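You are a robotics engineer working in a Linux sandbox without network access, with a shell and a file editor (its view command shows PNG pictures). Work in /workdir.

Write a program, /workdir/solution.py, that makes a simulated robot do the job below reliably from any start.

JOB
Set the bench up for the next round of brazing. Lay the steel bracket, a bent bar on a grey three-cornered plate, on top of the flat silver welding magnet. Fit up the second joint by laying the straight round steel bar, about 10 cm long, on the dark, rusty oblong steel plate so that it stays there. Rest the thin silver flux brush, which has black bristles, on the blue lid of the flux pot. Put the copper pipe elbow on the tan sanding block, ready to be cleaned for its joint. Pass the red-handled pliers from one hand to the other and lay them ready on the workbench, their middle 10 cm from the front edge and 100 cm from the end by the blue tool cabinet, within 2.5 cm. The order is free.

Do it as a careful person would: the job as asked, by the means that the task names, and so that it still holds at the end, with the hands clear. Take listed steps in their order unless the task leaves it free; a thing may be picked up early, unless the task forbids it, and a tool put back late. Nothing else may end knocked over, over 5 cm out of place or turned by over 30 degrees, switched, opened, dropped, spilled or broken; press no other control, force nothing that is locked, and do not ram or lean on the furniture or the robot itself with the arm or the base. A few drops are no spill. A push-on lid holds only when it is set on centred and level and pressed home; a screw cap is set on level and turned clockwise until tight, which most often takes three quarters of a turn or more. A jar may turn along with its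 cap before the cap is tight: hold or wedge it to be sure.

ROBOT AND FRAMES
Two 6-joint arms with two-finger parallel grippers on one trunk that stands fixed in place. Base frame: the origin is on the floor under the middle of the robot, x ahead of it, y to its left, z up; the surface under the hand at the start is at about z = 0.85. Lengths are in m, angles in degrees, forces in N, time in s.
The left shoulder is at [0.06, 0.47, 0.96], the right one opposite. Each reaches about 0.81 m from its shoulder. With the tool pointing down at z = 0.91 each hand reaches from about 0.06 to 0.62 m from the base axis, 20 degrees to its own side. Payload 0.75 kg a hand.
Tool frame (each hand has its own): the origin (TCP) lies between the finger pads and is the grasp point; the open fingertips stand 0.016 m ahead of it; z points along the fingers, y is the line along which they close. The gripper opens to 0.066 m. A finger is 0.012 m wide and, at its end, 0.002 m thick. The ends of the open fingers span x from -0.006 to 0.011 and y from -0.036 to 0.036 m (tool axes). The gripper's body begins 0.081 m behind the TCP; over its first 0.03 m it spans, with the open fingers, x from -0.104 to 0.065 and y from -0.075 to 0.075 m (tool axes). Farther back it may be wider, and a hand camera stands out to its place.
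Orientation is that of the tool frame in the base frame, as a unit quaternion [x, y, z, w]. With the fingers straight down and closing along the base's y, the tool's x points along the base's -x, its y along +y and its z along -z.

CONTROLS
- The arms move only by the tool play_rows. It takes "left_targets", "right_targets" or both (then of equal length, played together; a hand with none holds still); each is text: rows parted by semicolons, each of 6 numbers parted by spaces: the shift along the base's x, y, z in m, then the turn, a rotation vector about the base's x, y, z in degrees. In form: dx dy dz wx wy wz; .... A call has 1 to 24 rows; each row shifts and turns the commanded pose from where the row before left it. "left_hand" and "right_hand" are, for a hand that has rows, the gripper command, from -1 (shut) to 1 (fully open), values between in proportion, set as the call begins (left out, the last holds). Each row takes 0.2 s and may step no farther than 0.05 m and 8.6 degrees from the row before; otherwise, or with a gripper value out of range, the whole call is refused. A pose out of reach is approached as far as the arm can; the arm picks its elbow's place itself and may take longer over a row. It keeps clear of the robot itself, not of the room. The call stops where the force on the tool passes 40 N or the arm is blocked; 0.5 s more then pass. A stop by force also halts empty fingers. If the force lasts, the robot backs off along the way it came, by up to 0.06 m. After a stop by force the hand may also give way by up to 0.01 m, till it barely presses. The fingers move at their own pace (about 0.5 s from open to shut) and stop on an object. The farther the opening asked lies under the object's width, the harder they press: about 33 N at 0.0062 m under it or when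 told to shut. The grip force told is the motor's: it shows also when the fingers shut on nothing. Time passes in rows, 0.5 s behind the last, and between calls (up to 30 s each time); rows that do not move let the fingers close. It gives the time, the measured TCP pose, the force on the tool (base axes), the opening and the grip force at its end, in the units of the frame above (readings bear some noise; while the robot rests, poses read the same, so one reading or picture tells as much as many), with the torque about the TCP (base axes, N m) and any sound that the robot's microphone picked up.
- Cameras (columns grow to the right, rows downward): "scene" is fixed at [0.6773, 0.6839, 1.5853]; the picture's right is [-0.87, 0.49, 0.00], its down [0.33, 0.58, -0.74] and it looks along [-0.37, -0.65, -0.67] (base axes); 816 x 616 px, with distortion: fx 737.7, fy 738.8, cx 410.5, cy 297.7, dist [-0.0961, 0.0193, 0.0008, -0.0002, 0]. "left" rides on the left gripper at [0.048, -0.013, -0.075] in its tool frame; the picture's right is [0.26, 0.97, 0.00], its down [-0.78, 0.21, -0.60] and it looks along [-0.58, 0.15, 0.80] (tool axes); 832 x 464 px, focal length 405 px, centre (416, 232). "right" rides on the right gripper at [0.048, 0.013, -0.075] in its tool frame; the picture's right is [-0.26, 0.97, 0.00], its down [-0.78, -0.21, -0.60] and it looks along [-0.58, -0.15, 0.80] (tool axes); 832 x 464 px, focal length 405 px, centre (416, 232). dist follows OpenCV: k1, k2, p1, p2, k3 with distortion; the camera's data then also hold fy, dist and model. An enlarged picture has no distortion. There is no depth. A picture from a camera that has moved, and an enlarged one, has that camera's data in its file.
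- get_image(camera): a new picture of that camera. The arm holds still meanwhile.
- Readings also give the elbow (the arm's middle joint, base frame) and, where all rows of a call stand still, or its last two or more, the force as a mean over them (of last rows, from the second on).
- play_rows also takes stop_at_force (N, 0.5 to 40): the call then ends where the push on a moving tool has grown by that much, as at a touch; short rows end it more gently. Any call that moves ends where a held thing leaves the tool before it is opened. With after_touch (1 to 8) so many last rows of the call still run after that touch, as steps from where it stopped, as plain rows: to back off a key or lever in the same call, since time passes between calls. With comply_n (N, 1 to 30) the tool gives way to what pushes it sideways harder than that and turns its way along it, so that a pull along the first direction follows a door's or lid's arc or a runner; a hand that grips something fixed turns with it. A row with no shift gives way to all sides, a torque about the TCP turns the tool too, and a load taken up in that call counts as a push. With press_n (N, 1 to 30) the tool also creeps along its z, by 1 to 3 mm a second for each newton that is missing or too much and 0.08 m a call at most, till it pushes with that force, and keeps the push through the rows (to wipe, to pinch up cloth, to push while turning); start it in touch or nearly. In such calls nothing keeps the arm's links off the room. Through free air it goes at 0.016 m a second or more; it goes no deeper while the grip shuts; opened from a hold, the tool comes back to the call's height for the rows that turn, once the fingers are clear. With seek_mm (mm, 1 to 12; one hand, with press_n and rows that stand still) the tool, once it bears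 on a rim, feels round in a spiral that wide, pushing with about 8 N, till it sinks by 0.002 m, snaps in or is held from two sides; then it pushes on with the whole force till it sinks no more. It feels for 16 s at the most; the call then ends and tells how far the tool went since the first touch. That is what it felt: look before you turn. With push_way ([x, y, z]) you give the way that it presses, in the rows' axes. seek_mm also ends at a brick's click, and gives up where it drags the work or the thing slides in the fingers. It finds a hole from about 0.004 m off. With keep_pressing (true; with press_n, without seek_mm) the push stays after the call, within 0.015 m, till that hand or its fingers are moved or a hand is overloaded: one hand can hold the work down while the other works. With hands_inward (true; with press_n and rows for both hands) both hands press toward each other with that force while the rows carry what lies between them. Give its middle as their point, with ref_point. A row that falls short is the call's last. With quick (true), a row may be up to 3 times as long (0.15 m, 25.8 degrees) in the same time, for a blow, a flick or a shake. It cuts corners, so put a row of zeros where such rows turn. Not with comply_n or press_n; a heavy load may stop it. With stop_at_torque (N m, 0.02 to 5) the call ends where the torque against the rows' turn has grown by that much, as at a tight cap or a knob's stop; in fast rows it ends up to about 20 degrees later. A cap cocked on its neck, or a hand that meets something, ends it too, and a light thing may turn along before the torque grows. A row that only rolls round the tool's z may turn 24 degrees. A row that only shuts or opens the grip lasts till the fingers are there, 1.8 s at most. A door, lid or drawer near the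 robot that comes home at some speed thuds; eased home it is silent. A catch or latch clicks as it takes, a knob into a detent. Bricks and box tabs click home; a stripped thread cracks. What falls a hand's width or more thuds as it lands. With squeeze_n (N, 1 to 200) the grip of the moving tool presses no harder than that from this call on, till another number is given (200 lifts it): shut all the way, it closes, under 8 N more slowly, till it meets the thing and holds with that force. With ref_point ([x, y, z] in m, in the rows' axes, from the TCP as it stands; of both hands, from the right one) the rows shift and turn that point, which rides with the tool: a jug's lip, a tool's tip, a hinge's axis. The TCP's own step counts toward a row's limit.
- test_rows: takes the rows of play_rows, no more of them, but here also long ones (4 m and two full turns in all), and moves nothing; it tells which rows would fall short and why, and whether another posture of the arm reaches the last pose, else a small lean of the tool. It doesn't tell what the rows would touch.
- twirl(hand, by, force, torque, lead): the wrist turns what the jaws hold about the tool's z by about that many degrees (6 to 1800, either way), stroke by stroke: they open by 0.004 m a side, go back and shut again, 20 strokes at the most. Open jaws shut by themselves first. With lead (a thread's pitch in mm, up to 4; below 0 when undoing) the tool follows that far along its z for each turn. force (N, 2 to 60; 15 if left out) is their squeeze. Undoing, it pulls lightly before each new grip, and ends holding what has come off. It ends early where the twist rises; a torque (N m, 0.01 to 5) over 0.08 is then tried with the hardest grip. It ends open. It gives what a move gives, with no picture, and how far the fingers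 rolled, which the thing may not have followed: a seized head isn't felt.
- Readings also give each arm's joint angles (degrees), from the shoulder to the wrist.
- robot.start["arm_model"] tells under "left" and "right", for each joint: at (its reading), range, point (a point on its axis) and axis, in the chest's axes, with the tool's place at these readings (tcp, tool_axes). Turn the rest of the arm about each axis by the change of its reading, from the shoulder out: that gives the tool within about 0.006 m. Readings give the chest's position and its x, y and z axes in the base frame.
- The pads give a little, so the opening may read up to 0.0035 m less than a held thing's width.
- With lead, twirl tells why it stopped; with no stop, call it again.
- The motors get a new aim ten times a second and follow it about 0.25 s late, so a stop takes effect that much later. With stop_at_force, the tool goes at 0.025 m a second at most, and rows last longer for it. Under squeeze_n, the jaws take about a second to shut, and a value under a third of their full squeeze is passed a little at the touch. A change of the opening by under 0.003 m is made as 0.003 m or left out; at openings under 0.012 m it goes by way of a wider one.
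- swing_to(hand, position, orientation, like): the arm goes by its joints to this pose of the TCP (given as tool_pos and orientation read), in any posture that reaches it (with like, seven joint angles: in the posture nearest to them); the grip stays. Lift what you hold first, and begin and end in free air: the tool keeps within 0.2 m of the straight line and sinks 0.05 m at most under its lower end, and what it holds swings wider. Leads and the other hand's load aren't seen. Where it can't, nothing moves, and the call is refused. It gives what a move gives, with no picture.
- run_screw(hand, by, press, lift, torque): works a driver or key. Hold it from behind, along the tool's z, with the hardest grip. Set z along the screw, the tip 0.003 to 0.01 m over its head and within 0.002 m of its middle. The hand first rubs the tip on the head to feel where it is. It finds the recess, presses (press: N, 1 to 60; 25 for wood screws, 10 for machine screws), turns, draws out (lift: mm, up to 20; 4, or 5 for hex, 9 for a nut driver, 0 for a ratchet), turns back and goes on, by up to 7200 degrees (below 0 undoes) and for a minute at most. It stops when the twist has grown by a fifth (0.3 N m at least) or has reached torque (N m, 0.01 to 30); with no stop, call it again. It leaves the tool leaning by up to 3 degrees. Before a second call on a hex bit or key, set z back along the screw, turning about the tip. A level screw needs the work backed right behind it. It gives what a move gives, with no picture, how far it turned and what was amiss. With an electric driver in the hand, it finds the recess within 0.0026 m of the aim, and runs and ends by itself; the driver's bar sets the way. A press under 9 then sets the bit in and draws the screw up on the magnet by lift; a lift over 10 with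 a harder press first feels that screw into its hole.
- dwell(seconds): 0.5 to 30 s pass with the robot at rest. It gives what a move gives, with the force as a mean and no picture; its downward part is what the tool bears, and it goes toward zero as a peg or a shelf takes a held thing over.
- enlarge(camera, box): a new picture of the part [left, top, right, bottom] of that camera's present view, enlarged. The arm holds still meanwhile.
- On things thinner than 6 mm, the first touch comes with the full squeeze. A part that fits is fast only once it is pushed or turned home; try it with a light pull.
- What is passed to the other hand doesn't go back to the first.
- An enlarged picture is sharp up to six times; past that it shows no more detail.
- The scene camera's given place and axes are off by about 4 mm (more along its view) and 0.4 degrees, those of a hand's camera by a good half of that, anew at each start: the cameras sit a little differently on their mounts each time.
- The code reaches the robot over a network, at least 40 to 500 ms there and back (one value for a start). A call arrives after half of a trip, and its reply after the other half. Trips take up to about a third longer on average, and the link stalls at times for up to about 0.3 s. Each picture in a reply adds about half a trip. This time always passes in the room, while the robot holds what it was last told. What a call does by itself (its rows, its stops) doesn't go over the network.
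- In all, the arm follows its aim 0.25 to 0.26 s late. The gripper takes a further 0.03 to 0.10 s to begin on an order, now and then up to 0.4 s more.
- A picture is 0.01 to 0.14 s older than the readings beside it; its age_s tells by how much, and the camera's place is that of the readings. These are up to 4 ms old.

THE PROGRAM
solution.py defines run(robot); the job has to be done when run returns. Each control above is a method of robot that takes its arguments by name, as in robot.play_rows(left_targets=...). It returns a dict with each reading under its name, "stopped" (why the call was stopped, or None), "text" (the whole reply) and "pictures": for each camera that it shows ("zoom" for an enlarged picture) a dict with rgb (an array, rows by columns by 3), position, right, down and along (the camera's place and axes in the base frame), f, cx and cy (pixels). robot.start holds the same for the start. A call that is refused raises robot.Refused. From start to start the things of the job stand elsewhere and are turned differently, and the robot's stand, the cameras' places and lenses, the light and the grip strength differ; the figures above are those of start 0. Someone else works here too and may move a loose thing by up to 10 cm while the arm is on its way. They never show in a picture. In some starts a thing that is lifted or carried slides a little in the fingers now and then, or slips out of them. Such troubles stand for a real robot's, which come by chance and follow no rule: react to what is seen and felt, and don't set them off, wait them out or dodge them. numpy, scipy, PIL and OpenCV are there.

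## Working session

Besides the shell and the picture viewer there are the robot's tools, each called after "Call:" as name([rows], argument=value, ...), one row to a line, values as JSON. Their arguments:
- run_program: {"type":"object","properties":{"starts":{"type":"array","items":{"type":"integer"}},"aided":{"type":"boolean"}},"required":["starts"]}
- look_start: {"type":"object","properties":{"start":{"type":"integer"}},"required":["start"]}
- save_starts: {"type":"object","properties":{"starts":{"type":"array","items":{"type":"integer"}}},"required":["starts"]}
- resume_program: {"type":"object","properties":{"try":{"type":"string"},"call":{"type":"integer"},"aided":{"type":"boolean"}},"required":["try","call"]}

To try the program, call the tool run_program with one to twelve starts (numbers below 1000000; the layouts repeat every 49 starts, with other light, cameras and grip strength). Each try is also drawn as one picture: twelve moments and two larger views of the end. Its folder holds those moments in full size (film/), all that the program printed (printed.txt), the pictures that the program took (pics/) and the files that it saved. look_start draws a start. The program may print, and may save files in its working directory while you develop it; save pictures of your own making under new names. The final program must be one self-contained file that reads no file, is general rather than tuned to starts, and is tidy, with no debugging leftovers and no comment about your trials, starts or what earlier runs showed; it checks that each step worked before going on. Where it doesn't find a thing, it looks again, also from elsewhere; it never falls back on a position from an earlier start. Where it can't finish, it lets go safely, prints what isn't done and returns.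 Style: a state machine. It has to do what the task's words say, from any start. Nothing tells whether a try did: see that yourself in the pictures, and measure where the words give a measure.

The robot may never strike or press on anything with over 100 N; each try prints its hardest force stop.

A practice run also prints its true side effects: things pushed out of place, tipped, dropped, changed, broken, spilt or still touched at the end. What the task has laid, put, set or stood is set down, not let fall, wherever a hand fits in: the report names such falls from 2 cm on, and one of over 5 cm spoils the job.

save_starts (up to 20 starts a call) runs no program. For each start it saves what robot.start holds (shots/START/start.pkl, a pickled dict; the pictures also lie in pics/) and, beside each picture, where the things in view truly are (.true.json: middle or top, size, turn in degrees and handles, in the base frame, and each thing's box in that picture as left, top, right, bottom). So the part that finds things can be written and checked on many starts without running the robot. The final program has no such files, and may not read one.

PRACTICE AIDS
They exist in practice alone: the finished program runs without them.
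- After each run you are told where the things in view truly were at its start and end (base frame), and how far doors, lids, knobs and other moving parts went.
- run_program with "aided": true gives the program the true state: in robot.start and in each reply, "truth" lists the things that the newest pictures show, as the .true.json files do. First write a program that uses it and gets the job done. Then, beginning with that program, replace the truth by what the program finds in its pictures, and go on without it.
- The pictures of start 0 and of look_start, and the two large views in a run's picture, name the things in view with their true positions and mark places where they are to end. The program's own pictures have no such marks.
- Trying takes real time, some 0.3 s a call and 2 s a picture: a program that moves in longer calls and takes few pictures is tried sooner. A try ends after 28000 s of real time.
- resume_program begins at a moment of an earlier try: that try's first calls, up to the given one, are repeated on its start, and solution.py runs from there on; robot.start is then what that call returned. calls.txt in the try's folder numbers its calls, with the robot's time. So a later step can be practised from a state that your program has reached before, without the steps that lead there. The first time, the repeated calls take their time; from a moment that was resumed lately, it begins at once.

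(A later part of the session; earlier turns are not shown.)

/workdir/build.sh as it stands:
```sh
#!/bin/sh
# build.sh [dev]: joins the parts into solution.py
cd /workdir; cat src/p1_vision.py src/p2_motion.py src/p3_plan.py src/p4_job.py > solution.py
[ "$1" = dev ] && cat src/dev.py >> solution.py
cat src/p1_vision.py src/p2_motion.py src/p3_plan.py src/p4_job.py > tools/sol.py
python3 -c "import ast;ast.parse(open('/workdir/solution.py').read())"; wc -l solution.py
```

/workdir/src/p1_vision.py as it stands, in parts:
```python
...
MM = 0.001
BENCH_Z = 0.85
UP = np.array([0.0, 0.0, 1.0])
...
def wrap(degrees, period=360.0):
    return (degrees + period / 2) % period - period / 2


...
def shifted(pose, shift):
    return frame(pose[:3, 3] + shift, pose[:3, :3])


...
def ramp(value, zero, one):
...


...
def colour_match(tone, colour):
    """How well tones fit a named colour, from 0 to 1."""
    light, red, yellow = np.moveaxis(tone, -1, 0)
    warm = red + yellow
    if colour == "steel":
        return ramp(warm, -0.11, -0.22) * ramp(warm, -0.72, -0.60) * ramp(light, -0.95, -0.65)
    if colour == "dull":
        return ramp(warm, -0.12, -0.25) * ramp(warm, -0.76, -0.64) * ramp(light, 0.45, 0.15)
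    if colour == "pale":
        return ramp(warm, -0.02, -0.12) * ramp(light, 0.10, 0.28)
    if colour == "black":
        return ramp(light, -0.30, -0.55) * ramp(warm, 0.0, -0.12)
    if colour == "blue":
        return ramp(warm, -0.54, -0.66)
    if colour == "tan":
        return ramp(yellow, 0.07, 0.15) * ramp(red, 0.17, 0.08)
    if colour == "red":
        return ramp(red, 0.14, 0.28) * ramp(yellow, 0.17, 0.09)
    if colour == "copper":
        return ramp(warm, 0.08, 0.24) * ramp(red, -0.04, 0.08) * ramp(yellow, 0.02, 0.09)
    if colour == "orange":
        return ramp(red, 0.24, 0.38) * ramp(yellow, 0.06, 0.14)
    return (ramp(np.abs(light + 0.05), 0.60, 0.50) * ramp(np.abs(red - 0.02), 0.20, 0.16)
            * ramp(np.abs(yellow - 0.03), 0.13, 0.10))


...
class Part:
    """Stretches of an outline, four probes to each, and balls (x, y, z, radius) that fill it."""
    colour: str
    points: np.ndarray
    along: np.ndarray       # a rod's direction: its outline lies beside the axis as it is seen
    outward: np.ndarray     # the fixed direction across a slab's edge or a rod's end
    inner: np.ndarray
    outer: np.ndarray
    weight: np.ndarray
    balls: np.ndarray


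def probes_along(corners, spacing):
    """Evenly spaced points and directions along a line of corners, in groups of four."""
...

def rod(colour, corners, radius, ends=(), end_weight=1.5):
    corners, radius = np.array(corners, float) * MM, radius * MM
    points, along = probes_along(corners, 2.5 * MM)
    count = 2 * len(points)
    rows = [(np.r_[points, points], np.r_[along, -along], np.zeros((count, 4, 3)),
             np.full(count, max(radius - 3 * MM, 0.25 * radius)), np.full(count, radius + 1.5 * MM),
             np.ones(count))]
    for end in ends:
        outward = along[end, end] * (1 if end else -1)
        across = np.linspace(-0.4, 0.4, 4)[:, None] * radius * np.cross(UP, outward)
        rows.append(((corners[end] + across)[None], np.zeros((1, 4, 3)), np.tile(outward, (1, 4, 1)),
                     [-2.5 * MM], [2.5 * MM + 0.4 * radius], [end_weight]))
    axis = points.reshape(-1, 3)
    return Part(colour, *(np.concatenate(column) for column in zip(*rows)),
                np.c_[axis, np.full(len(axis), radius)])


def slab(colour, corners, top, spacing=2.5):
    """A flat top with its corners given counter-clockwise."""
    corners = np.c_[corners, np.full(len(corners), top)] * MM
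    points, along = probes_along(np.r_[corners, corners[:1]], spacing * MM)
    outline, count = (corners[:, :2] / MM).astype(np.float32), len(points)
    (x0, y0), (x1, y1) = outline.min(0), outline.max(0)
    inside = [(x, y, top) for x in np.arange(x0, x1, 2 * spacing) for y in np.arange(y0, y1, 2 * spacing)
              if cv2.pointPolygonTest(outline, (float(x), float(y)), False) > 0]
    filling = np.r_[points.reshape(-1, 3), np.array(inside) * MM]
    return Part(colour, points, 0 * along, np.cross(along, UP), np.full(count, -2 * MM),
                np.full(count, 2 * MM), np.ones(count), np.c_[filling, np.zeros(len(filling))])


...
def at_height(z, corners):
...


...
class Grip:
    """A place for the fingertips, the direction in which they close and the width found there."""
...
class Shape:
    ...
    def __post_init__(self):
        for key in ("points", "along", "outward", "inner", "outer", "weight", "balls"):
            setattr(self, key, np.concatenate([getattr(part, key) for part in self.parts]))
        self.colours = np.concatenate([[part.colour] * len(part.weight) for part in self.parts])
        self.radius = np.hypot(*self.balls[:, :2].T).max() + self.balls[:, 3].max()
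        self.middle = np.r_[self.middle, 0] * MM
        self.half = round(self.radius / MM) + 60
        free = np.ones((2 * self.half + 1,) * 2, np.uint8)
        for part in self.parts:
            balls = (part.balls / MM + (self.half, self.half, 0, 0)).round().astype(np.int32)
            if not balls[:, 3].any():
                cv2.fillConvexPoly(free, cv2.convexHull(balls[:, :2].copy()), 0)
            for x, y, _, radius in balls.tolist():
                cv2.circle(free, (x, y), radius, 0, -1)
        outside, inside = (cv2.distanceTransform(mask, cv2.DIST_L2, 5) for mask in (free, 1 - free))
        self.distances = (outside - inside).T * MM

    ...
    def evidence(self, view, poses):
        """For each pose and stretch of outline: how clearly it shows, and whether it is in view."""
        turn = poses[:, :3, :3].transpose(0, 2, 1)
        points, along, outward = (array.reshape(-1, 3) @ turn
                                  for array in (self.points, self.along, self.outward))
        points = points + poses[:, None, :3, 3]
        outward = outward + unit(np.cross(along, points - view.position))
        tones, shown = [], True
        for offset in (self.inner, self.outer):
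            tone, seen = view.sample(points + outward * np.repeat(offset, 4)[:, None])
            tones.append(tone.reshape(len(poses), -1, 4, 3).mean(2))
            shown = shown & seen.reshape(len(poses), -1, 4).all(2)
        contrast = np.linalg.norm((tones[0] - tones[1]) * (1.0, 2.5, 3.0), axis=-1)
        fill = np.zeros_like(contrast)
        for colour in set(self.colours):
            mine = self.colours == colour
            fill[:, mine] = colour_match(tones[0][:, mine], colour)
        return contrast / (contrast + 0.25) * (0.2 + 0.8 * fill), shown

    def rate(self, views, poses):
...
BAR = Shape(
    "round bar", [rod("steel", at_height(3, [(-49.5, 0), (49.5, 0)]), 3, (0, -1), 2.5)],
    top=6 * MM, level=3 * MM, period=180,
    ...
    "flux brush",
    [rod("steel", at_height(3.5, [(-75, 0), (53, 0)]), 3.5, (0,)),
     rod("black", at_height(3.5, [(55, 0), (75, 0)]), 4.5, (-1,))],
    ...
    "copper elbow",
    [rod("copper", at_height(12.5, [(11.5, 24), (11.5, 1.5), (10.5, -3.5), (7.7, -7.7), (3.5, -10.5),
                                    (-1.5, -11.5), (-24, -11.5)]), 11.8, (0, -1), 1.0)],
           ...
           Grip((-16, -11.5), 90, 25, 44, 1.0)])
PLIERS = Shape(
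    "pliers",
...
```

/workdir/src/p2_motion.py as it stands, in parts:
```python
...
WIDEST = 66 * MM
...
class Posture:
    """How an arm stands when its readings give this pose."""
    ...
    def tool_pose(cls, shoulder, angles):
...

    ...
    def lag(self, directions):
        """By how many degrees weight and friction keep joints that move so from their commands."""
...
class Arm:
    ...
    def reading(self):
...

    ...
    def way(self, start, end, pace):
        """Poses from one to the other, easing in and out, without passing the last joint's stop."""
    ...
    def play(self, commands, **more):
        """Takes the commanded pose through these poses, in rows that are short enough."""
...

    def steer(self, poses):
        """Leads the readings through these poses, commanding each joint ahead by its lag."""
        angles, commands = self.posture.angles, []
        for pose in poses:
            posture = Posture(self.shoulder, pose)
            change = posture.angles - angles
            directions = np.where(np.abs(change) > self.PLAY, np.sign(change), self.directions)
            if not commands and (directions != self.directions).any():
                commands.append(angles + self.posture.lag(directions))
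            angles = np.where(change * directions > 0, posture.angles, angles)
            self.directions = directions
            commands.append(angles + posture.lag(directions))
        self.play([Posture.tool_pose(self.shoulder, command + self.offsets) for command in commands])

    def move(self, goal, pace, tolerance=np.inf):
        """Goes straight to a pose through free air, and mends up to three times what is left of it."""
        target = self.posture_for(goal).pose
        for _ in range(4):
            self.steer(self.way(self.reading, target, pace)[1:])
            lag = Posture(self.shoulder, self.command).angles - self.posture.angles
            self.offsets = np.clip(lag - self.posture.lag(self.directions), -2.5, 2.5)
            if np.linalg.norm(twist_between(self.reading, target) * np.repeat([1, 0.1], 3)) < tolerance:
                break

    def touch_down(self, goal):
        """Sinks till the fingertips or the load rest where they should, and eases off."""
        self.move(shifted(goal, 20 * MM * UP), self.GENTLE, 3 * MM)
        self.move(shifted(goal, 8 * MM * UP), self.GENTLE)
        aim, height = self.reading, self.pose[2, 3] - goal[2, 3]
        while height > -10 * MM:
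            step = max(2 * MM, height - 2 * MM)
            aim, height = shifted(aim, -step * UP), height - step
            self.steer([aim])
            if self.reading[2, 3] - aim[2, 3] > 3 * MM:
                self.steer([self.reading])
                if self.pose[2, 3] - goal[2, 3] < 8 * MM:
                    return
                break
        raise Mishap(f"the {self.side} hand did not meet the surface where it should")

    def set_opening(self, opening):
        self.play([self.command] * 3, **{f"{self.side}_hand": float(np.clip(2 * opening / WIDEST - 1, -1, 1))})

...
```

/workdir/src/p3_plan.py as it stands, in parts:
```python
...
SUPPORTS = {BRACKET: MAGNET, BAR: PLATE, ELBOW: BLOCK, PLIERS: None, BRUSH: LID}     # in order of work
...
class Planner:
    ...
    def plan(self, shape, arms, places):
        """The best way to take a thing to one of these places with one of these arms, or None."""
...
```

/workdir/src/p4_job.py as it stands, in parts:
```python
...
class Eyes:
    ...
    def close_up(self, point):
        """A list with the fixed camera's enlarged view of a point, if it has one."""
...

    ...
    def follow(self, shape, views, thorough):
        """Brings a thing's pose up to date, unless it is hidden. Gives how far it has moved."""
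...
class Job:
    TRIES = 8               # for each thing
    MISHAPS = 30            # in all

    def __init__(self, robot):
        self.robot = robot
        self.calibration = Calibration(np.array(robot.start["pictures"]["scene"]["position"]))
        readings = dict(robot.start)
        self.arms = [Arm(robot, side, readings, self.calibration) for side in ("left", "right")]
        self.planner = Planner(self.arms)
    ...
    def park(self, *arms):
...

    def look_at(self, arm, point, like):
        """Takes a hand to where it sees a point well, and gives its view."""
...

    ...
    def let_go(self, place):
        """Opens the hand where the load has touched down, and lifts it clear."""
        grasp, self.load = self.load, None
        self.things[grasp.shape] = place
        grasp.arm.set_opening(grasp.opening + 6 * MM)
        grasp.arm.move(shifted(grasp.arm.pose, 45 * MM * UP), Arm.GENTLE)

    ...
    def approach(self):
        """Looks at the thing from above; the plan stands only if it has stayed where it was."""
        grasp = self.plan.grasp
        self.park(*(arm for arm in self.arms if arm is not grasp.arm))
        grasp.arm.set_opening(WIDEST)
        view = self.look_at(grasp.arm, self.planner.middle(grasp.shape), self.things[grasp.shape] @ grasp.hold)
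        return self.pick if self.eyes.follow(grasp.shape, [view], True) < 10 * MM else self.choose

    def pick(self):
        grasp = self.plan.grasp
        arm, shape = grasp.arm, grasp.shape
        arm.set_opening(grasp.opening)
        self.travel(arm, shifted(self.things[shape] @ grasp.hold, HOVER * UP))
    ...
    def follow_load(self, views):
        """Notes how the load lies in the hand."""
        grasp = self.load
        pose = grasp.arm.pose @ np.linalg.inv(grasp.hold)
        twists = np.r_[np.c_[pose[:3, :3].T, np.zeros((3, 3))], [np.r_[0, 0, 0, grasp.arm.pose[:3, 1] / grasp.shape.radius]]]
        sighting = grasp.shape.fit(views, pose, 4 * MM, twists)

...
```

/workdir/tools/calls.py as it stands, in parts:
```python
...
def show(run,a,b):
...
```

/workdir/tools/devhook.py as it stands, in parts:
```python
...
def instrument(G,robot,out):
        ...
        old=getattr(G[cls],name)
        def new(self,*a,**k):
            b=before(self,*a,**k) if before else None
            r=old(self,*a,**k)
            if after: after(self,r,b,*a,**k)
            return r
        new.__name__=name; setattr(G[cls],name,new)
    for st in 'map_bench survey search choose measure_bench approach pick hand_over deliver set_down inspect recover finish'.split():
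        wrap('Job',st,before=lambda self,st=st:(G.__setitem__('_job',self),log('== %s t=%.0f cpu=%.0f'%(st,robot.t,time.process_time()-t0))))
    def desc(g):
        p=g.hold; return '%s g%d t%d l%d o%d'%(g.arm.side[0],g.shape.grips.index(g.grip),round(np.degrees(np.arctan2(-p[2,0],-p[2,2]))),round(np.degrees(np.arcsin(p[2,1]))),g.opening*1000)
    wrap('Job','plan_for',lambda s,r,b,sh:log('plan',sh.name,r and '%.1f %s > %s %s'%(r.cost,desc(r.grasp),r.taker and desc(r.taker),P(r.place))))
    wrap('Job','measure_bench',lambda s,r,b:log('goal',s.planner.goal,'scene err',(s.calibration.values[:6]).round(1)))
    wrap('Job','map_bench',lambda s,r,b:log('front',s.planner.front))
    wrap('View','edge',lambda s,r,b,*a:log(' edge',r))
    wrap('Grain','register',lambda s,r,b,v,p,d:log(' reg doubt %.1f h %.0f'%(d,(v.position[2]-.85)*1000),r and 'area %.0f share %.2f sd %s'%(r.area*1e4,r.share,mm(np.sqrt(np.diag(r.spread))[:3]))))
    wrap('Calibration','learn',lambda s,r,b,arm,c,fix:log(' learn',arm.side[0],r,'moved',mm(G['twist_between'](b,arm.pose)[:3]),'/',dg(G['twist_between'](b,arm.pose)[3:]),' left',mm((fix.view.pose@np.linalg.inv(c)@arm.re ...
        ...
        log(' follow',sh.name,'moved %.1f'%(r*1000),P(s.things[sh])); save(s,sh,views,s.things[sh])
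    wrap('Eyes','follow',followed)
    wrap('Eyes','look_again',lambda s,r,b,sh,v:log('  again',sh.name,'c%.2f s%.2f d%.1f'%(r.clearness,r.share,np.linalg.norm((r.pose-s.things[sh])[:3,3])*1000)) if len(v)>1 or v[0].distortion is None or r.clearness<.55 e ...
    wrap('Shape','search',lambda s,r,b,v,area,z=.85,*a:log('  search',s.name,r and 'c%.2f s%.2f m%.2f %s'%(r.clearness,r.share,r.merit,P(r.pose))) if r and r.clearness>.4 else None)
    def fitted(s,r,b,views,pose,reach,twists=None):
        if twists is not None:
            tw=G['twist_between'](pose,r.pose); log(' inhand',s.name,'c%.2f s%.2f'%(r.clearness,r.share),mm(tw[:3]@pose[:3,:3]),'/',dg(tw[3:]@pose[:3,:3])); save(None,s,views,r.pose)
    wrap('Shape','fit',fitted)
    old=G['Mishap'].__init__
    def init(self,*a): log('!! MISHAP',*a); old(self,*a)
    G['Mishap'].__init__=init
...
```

View /workdir/view/m.png

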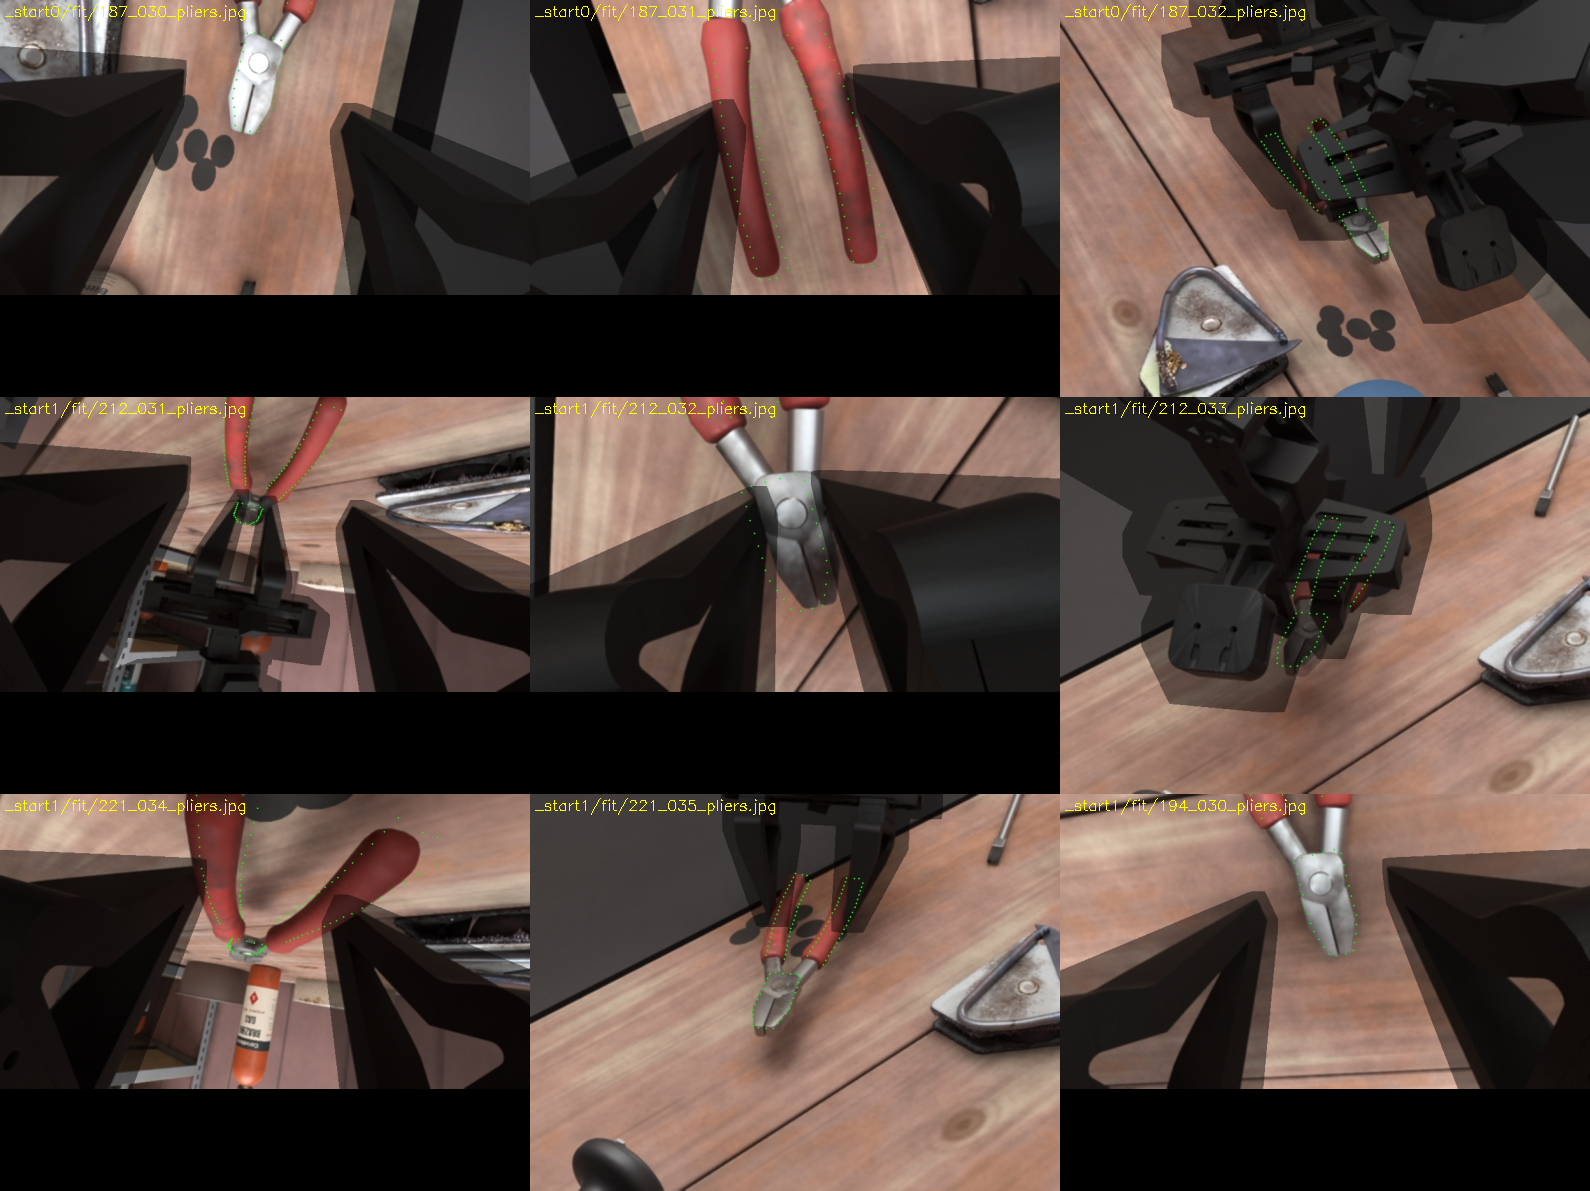

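```bash
cd /workdir && cat > tools/ed.py <<'E'
V,M,P,J=['/workdir/src/'+x for x in('p1_vision.py','p2_motion.py','p3_plan.py','p4_job.py')]
def sub(p,old,new):
    s=open(p).read(); assert s.count(old)>=1,(p,old); open(p,'w').write(s.replace(old,new))
def between(p,a,b,new):
    s=open(p).read(); i=s.index(a); j=s.index(b,i); open(p,'w').write(s[:i]+new+s[j:])
E
python3 - <<'E'
import sys; sys.path.insert(0,'tools')
from ed import *
# lift-off
sub(M,'''    def steer(self, poses):
        """Leads the readings through these poses, commanding each joint ahead by its lag."""''','''    def commands_for(self, poses):
        """What leads the readings through these poses: each joint is commanded ahead by its lag."""''')
sub(M,"        self.play([Posture.tool_pose(self.shoulder, command + self.offsets) for command in commands])","        return [Posture.tool_pose(self.shoulder, command + self.offsets) for command in commands]")
sub(M,"self.steer(self.way(self.reading, target, pace)[1:])","self.play(self.commands_for(self.way(self.reading, target, pace)[1:]))")
sub(M,'''rest where they should, and eases off."""''','''rest where they should."""''')
sub(M,"            self.steer([aim])\n","            self.play(self.commands_for([aim]))\n")
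sub(M,"                self.steer([self.reading])\n","")
sub(M,"    def set_opening(self, opening):",'''    def ease_off(self):
        """Raises the command bit by bit, till the hand just leaves what it presses on."""
        height = self.reading[2, 3]
        command = self.commands_for([shifted(self.reading, 4 * MM * UP)])[-1]
        for short in np.arange(7, -8, -1.5) * MM:
            self.play([shifted(command, -short * UP)])
            if self.reading[2, 3] > height + 0.4 * MM:
                break

    def set_opening(self, opening):''')
sub(J,'''        grasp, self.load = self.load, None
        self.things[grasp.shape] = place
''','''        grasp = self.load
        grasp.arm.ease_off()
        self.load, self.things[grasp.shape] = None, place
''')
# rods
sub(V,'''    weight: np.ndarray
    balls: np.ndarray
''','''    weight: np.ndarray
    mate: np.ndarray        # how many stretches on the one lies that has to show with it
    balls: np.ndarray
''')
between(V,"def rod(colour","def slab(",'''def rod(colour, corners, radius, ends=(), spacing=2.5, sides=(1, -1)):
    """A round bar. Of a thin one, both sides have to show; of a thick one, each counts alone."""
    corners, radius = np.array(corners, float) * MM, radius * MM
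    points, along = probes_along(corners, spacing * MM)
    ones, thin = np.ones(len(points)), radius < 5 * MM
    rows = [(points, side * along, 0 * along, ones * max(radius - 2 * MM, 0) * (0.6 if thin else 1),
             ones * (radius + 1.5 * MM), ones * spacing / 2.5, ones * side * len(points) * thin) for side in sides]
    for end in ends:
        outward = along[end, end] * (1 if end else -1)
        across = np.linspace(-0.4, 0.4, 4)[:, None] * radius * np.cross(UP, outward)
        rows.append(((corners[end] + across)[None], np.zeros((1, 4, 3)), np.tile(outward, (1, 4, 1)),
                     [-2.5 * MM], [2.5 * MM + 0.4 * radius], [2.0], [0]))
    axis = probes_along(corners, 2.5 * MM)[0].reshape(-1, 3)
    return Part(colour, *(np.concatenate(column) for column in zip(*rows)),
                np.c_[axis, np.full(len(axis), radius)])


''')
sub(V,"np.full(count, 2 * MM), np.ones(count), np.c_[filling","np.full(count, 2 * MM), np.ones(count), np.zeros(count), np.c_[filling")
sub(V,'"inner", "outer", "weight", "balls"):','"inner", "outer", "weight", "mate", "balls"):')
sub(V,"        self.colours = np.concatenate(","        self.mate = self.mate.astype(int) + np.arange(len(self.mate))\n        self.colours = np.concatenate(")
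sub(V,"        return contrast / (contrast + 0.25) * (0.2 + 0.8 * fill), shown\n",'''        clearness = contrast / (contrast + 0.25) * (0.2 + 0.8 * fill) + 1e-6
        return 2 / (1 / clearness + 1 / clearness[:, self.mate]), shown & shown[:, self.mate]
''')
sub(V,"3, (0, -1), 2.5)],","3, (0, -1), 6)],")
sub(V,"[(-75, 0), (53, 0)]), 3.5, (0,)),","[(-75, 0), (53, 0)]), 3.5, (0,), 5),")
between(V,'''    [rod("copper"''',"PLIERS = Shape(",'''    [rod("copper", at_height(12.5, [(11.5, 24), (11.5, 3)]), 12.2, spacing=1.3),
     rod("copper", at_height(12.5, [(-3, -11.5), (-24, -11.5)]), 12.2, spacing=1.3),
     rod("copper", at_height(12.5, [(11.5, 3), (11.3, -1), (10.5, -3.5), (7.7, -7.7), (3.5, -10.5), (1, -11.3),
                                    (-3, -11.5)]), 11, sides=(-1,))],
    top=25 * MM, level=12.5 * MM, middle=(1, -1),
    grips=[Grip((11.5, 16), 0, 25, 44), Grip((-16, -11.5), 90, 25, 44), Grip((4.5, -4.5), 135, 30, 52, 3.0)])
''')
sub(V,"* ramp(yellow, 0.02, 0.09)\n",'''* ramp(yellow, 0.02, 0.09) \\
            + 0 * light
''') if 0 else None
sub(V,"        return ramp(warm, 0.08, 0.24) * ramp(red, -0.04, 0.08) * ramp(yellow, 0.02, 0.09)\n",'''        return np.maximum(ramp(warm, 0.08, 0.24) * ramp(red, -0.04, 0.08) * ramp(yellow, 0.02, 0.09),
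                          0.7 * ramp(light, 0.35, 0.55) * ramp(warm, -0.3, -0.15))
''')
sub(J,'''        grasp.arm.set_opening(WIDEST)
        views = [self.look_at(grasp.arm, middle, grasp.arm.pose)]
        self.park(grasp.arm)
        self.eyes.follow(grasp.shape, views + self.eyes.close_up(middle), True)
''','''        grasp.arm.set_opening(WIDEST)
        views = [self.look_at(grasp.arm, middle, grasp.arm.pose)]
        self.park(grasp.arm)
        views += self.eyes.close_up(middle)
        if self.plan.place[2, 3] > BENCH_Z + MM:
            self.eyes.follow(SUPPORTS[grasp.shape], views, False)
        self.eyes.follow(grasp.shape, views, True)
''')
sub(J,"TRIES = 8 ","TRIES = 12")
# dev: record the views
H='/workdir/tools/devhook.py'
sub(H,"    old=G['Mishap'].__init__",'''    vf=open(os.path.join(out,'views.pkl'),'wb')
    def keep(s,r,b,*a):
        job=G['_job']; ld=job.load
        pickle.dump(dict(n=robot.n,t00=r.tone[5,5].copy(),seen=np.packbits(r.seen>0),pose=r.pose,things={k.name:v.copy() for k,v in s.things.items()},
            load=ld and (ld.shape.name,ld.arm.side,ld.hold,ld.arm.pose),truth=dict(robot.truth),state=G.get('_state')),vf); vf.flush()
    wrap('Eyes','hand',keep); wrap('Eyes','scene',keep)
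    old=G['Mishap'].__init__''')
sub(H,"(G.__setitem__('_job',self),","(G.__setitem__('_job',self),G.__setitem__('_state',st),")
E
./build.sh dev; df -h /workdir | tail -1; cat tools/t_detect.py
```

```text
1690 solution.py
/dev/vda        252G  2.5G   79G   4% /
import sys,time,pickle; sys.path.insert(0,'/workdir/src')
from p1_vision import *
from common import truth,start
NAMES={'bracket':'brazed steel bracket','round bar':'round steel bar','flux brush':'flux brush','copper elbow':'copper elbow','pliers':'pliers','welding magnet':'welding magnet','steel plate':'rusty steel plate','flux pot':'flux pot lid','sanding block':'sanding block','fire brick':'fire brick','gas torch':'gas cylinder'}
def draw(view,items):
    t=view.tone; rgb=np.exp(np.dstack([t[...,0]-t[...,2]-.11,t[...,0],t[...,0]+t[...,1]+.25])+4.85)-4; im=np.ascontiguousarray((rgb*(.4+.6*view.seen[...,None])).clip(0,255).astype(np.uint8))
    for sh,pose in items:
        for u,v in view.project(carry(pose,sh.points.reshape(-1,3)[::2])): cv2.circle(im,(int(u),int(v)),1,(0,255,0),-1)
    return im
def gettop(run):
    L=pickle.load(open(f'/workdir/runs/{run}/log.pkl','rb'))
    wide=View.of([r for n,k,r in L if n.startswith('get_image') and k['camera']=='scene'][0]['pictures']['scene'],0.6); top=wide.from_above(MAP_AREA,MM)
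    for n,k,r in L:
        if n=='enlarge:tile': v=View.of(r['pictures']['zoom'],1.0); v.match_exposure(top); top.paste(v)
    return top,L
if __name__=='__main__':
  ims=[]
  for run in sys.argv[1:]:
    if run.isdigit(): s=int(run); top=View.of(start(s)['pictures']['scene'],0.5).from_above(MAP_AREA,MM)
    else: s=int(run.split('start')[1]); top,L=gettop(run)
    T=truth(s); w=T['workbench top']['top']; T['gas cylinder']=dict(centre=[w[0]+.07,w[1]-.4],yaw=0); v=top; items=[]; line=''; t0=time.time()
    for sh in (LID,BLOCK,PLIERS,MAGNET,BRICK,TORCH,PLATE,BRACKET,ELBOW,BRUSH,BAR):
        r=sh.search([v],WORK_AREA if sh not in(BRICK,TORCH) else (0.3,0.95,-0.7,0.7))
        if r is None: line+=f' | {sh.name[-5:]} none'; continue
        t=T.get(NAMES[sh.name]); e='?' if t is None else '%.0f,%.0f'%(np.hypot(*(r.pose[:2,3]-t['centre'][:2]))*1000,wrap(yaw_of(r.pose)-t['yaw'],sh.period))
        items.append((sh,r.pose)); v=v.without(sh.solids(r.pose),1) if sh not in(BRICK,TORCH) or r.clearness>.4 else v
        f=sh.search([v],WORK_AREA) if sh not in(BRICK,TORCH) and not run.isdigit() else None
        line+=f' | {sh.name[-5:]} {r.clearness:.2f}/{r.share:.1f} e{e}'+(f' F{f.clearness:.2f}/{f.share:.1f}' if f else '')
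    print(run,line,'%.0fs'%(time.time()-t0),flush=True); ims.append(draw(top,items)[50:800,150:1400][::-1,::-1])
  from montage import montage; montage([i.copy() for i in ims[:6]],2,950,'/workdir/view/a.png')
```

```bash
cd /workdir && sed -i 's/11, sides=(-1,))/11, sides=(1,))/' src/p1_vision.py && ./build.sh dev && cd tools && python3 t_detect.py 006_start0 006_start1 006_start6 006_start16 007_start27 | sed 's/.*| acket/acket/' ; python3 t_detect.py 2 3 4 5 8 9 10 11 | sed 's/.*| acket/acket/'
```

```text
1690 solution.py
acket 0.70/1.0 e5,0 F0.29/0.9 | elbow 0.72/1.0 e3,-3 F0.38/0.5 | brush 0.65/1.0 e5,180 F0.36/1.0 | d bar 0.76/1.0 e3,1 F0.37/1.0 17s
acket 0.65/1.0 e4,-1 F0.33/1.0 | elbow 0.68/1.0 e9,10 F0.68/0.9 | brush 0.74/1.0 e10,-0 F0.58/1.0 | d bar 0.73/1.0 e17,1 F0.59/0.9 15s
acket 0.66/1.0 e5,0 F0.29/1.0 | elbow 0.79/1.0 e9,-0 F0.15/0.3 | brush 0.77/1.0 e7,-0 F0.72/0.8 | d bar 0.80/1.0 e7,-0 F0.55/1.0 14s
acket 0.68/1.0 e2,-1 F0.25/1.0 | elbow 0.77/1.0 e5,13 F0.85/0.3 | brush 0.76/1.0 e5,0 F0.50/1.0 | d bar 0.74/1.0 e5,0 F0.56/1.0 15s
acket 0.70/1.0 e10,-0 F0.27/1.0 | elbow 0.74/1.0 e8,3 F0.30/0.9 | brush 0.73/1.0 e11,0 F0.42/1.0 | d bar 0.78/1.0 e10,0 F0.48/1.0 15s
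acket 0.52/1.0 e1,-2 | elbow 0.74/1.0 e1,3 | brush 0.65/1.0 e3,0 | d bar 0.79/1.0 e3,0 8s
acket 0.55/1.0 e5,-1 | elbow 0.78/1.0 e4,2 | brush 0.76/1.0 e0,-1 | d bar 0.71/1.0 e1,0 8s
acket 0.59/1.0 e9,-1 | elbow 0.76/1.0 e5,1 | brush 0.79/1.0 e7,1 | d bar 0.80/1.0 e4,0 8s
acket 0.49/1.0 e2,-0 | elbow 0.77/1.0 e1,3 | brush 0.78/1.0 e5,2 | d bar 0.78/1.0 e4,-0 9s
acket 0.46/1.0 e2,0 | elbow 0.60/1.0 e2,2 | brush 0.36/1.0 e248,22 | d bar 0.57/0.9 e918,20 9s
acket 0.60/1.0 e8,-1 | elbow 0.74/1.0 e4,-1 | brush 0.77/1.0 e8,-0 | d bar 0.75/1.0 e7,-1 9s
acket 0.56/1.0 e4,1 | elbow 0.62/1.0 e6,4 | brush 0.63/1.0 e7,0 | d bar 0.59/0.9 e1002,-10 9s
acket 0.60/1.0 e2,-0 | elbow 0.73/1.0 e1,-3 | brush 0.63/1.0 e4,-1 | d bar 0.65/1.0 e4,0 9s
```

```bash
cd /workdir && python3 - <<'E'
import sys; sys.path.insert(0,'tools')
from ed import *
sub(V,'''spacing=2.5, sides=(1, -1)):
    """A round bar. Of a thin one, both sides have to show; of a thick one, each counts alone."""''','''spacing=2.5, sides=(1, -1), paired=False):
    """A round bar. If its sides are paired, a stretch counts only as far as both of them show."""''')
sub(V,'''    ones, thin = np.ones(len(points)), radius < 5 * MM
    rows = [(points, side * along, 0 * along, ones * max(radius - 2 * MM, 0) * (0.6 if thin else 1),
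             ones * (radius + 1.5 * MM), ones * spacing / 2.5, ones * side * len(points) * thin) for side in sides]
''','''    ones, inner = np.ones(len(points)), radius - 2 * MM if radius > 5 * MM else 0.3 * radius
    rows = [(points, side * along, 0 * along, ones * inner, ones * (radius + 1.5 * MM), ones * spacing / 2.5,
             ones * side * len(points) * paired) for side in sides]
''')
sub(V,"3, (0, -1), 6)],","3, (0, -1), 6, paired=True)],")
sub(V,"3.5, (0,), 5),","3.5, (0,), 5, paired=True),")
E
./build.sh dev && cd tools && python3 t_detect.py 006_start0 006_start6 | sed 's/.*| acket/acket/'
```

```text
1690 solution.py
acket 0.69/1.0 e5,0 F0.26/1.0 | elbow 0.72/1.0 e3,-3 F0.38/0.5 | brush 0.65/1.0 e5,180 F0.40/1.0 | d bar 0.76/1.0 e3,1 F0.36/1.0 18s
acket 0.67/1.0 e5,0 F0.32/1.0 | elbow 0.79/1.0 e9,-0 F0.15/0.3 | brush 0.76/1.0 e7,-0 F0.69/0.8 | d bar 0.79/1.0 e6,-0 F0.55/1.0 18s
```

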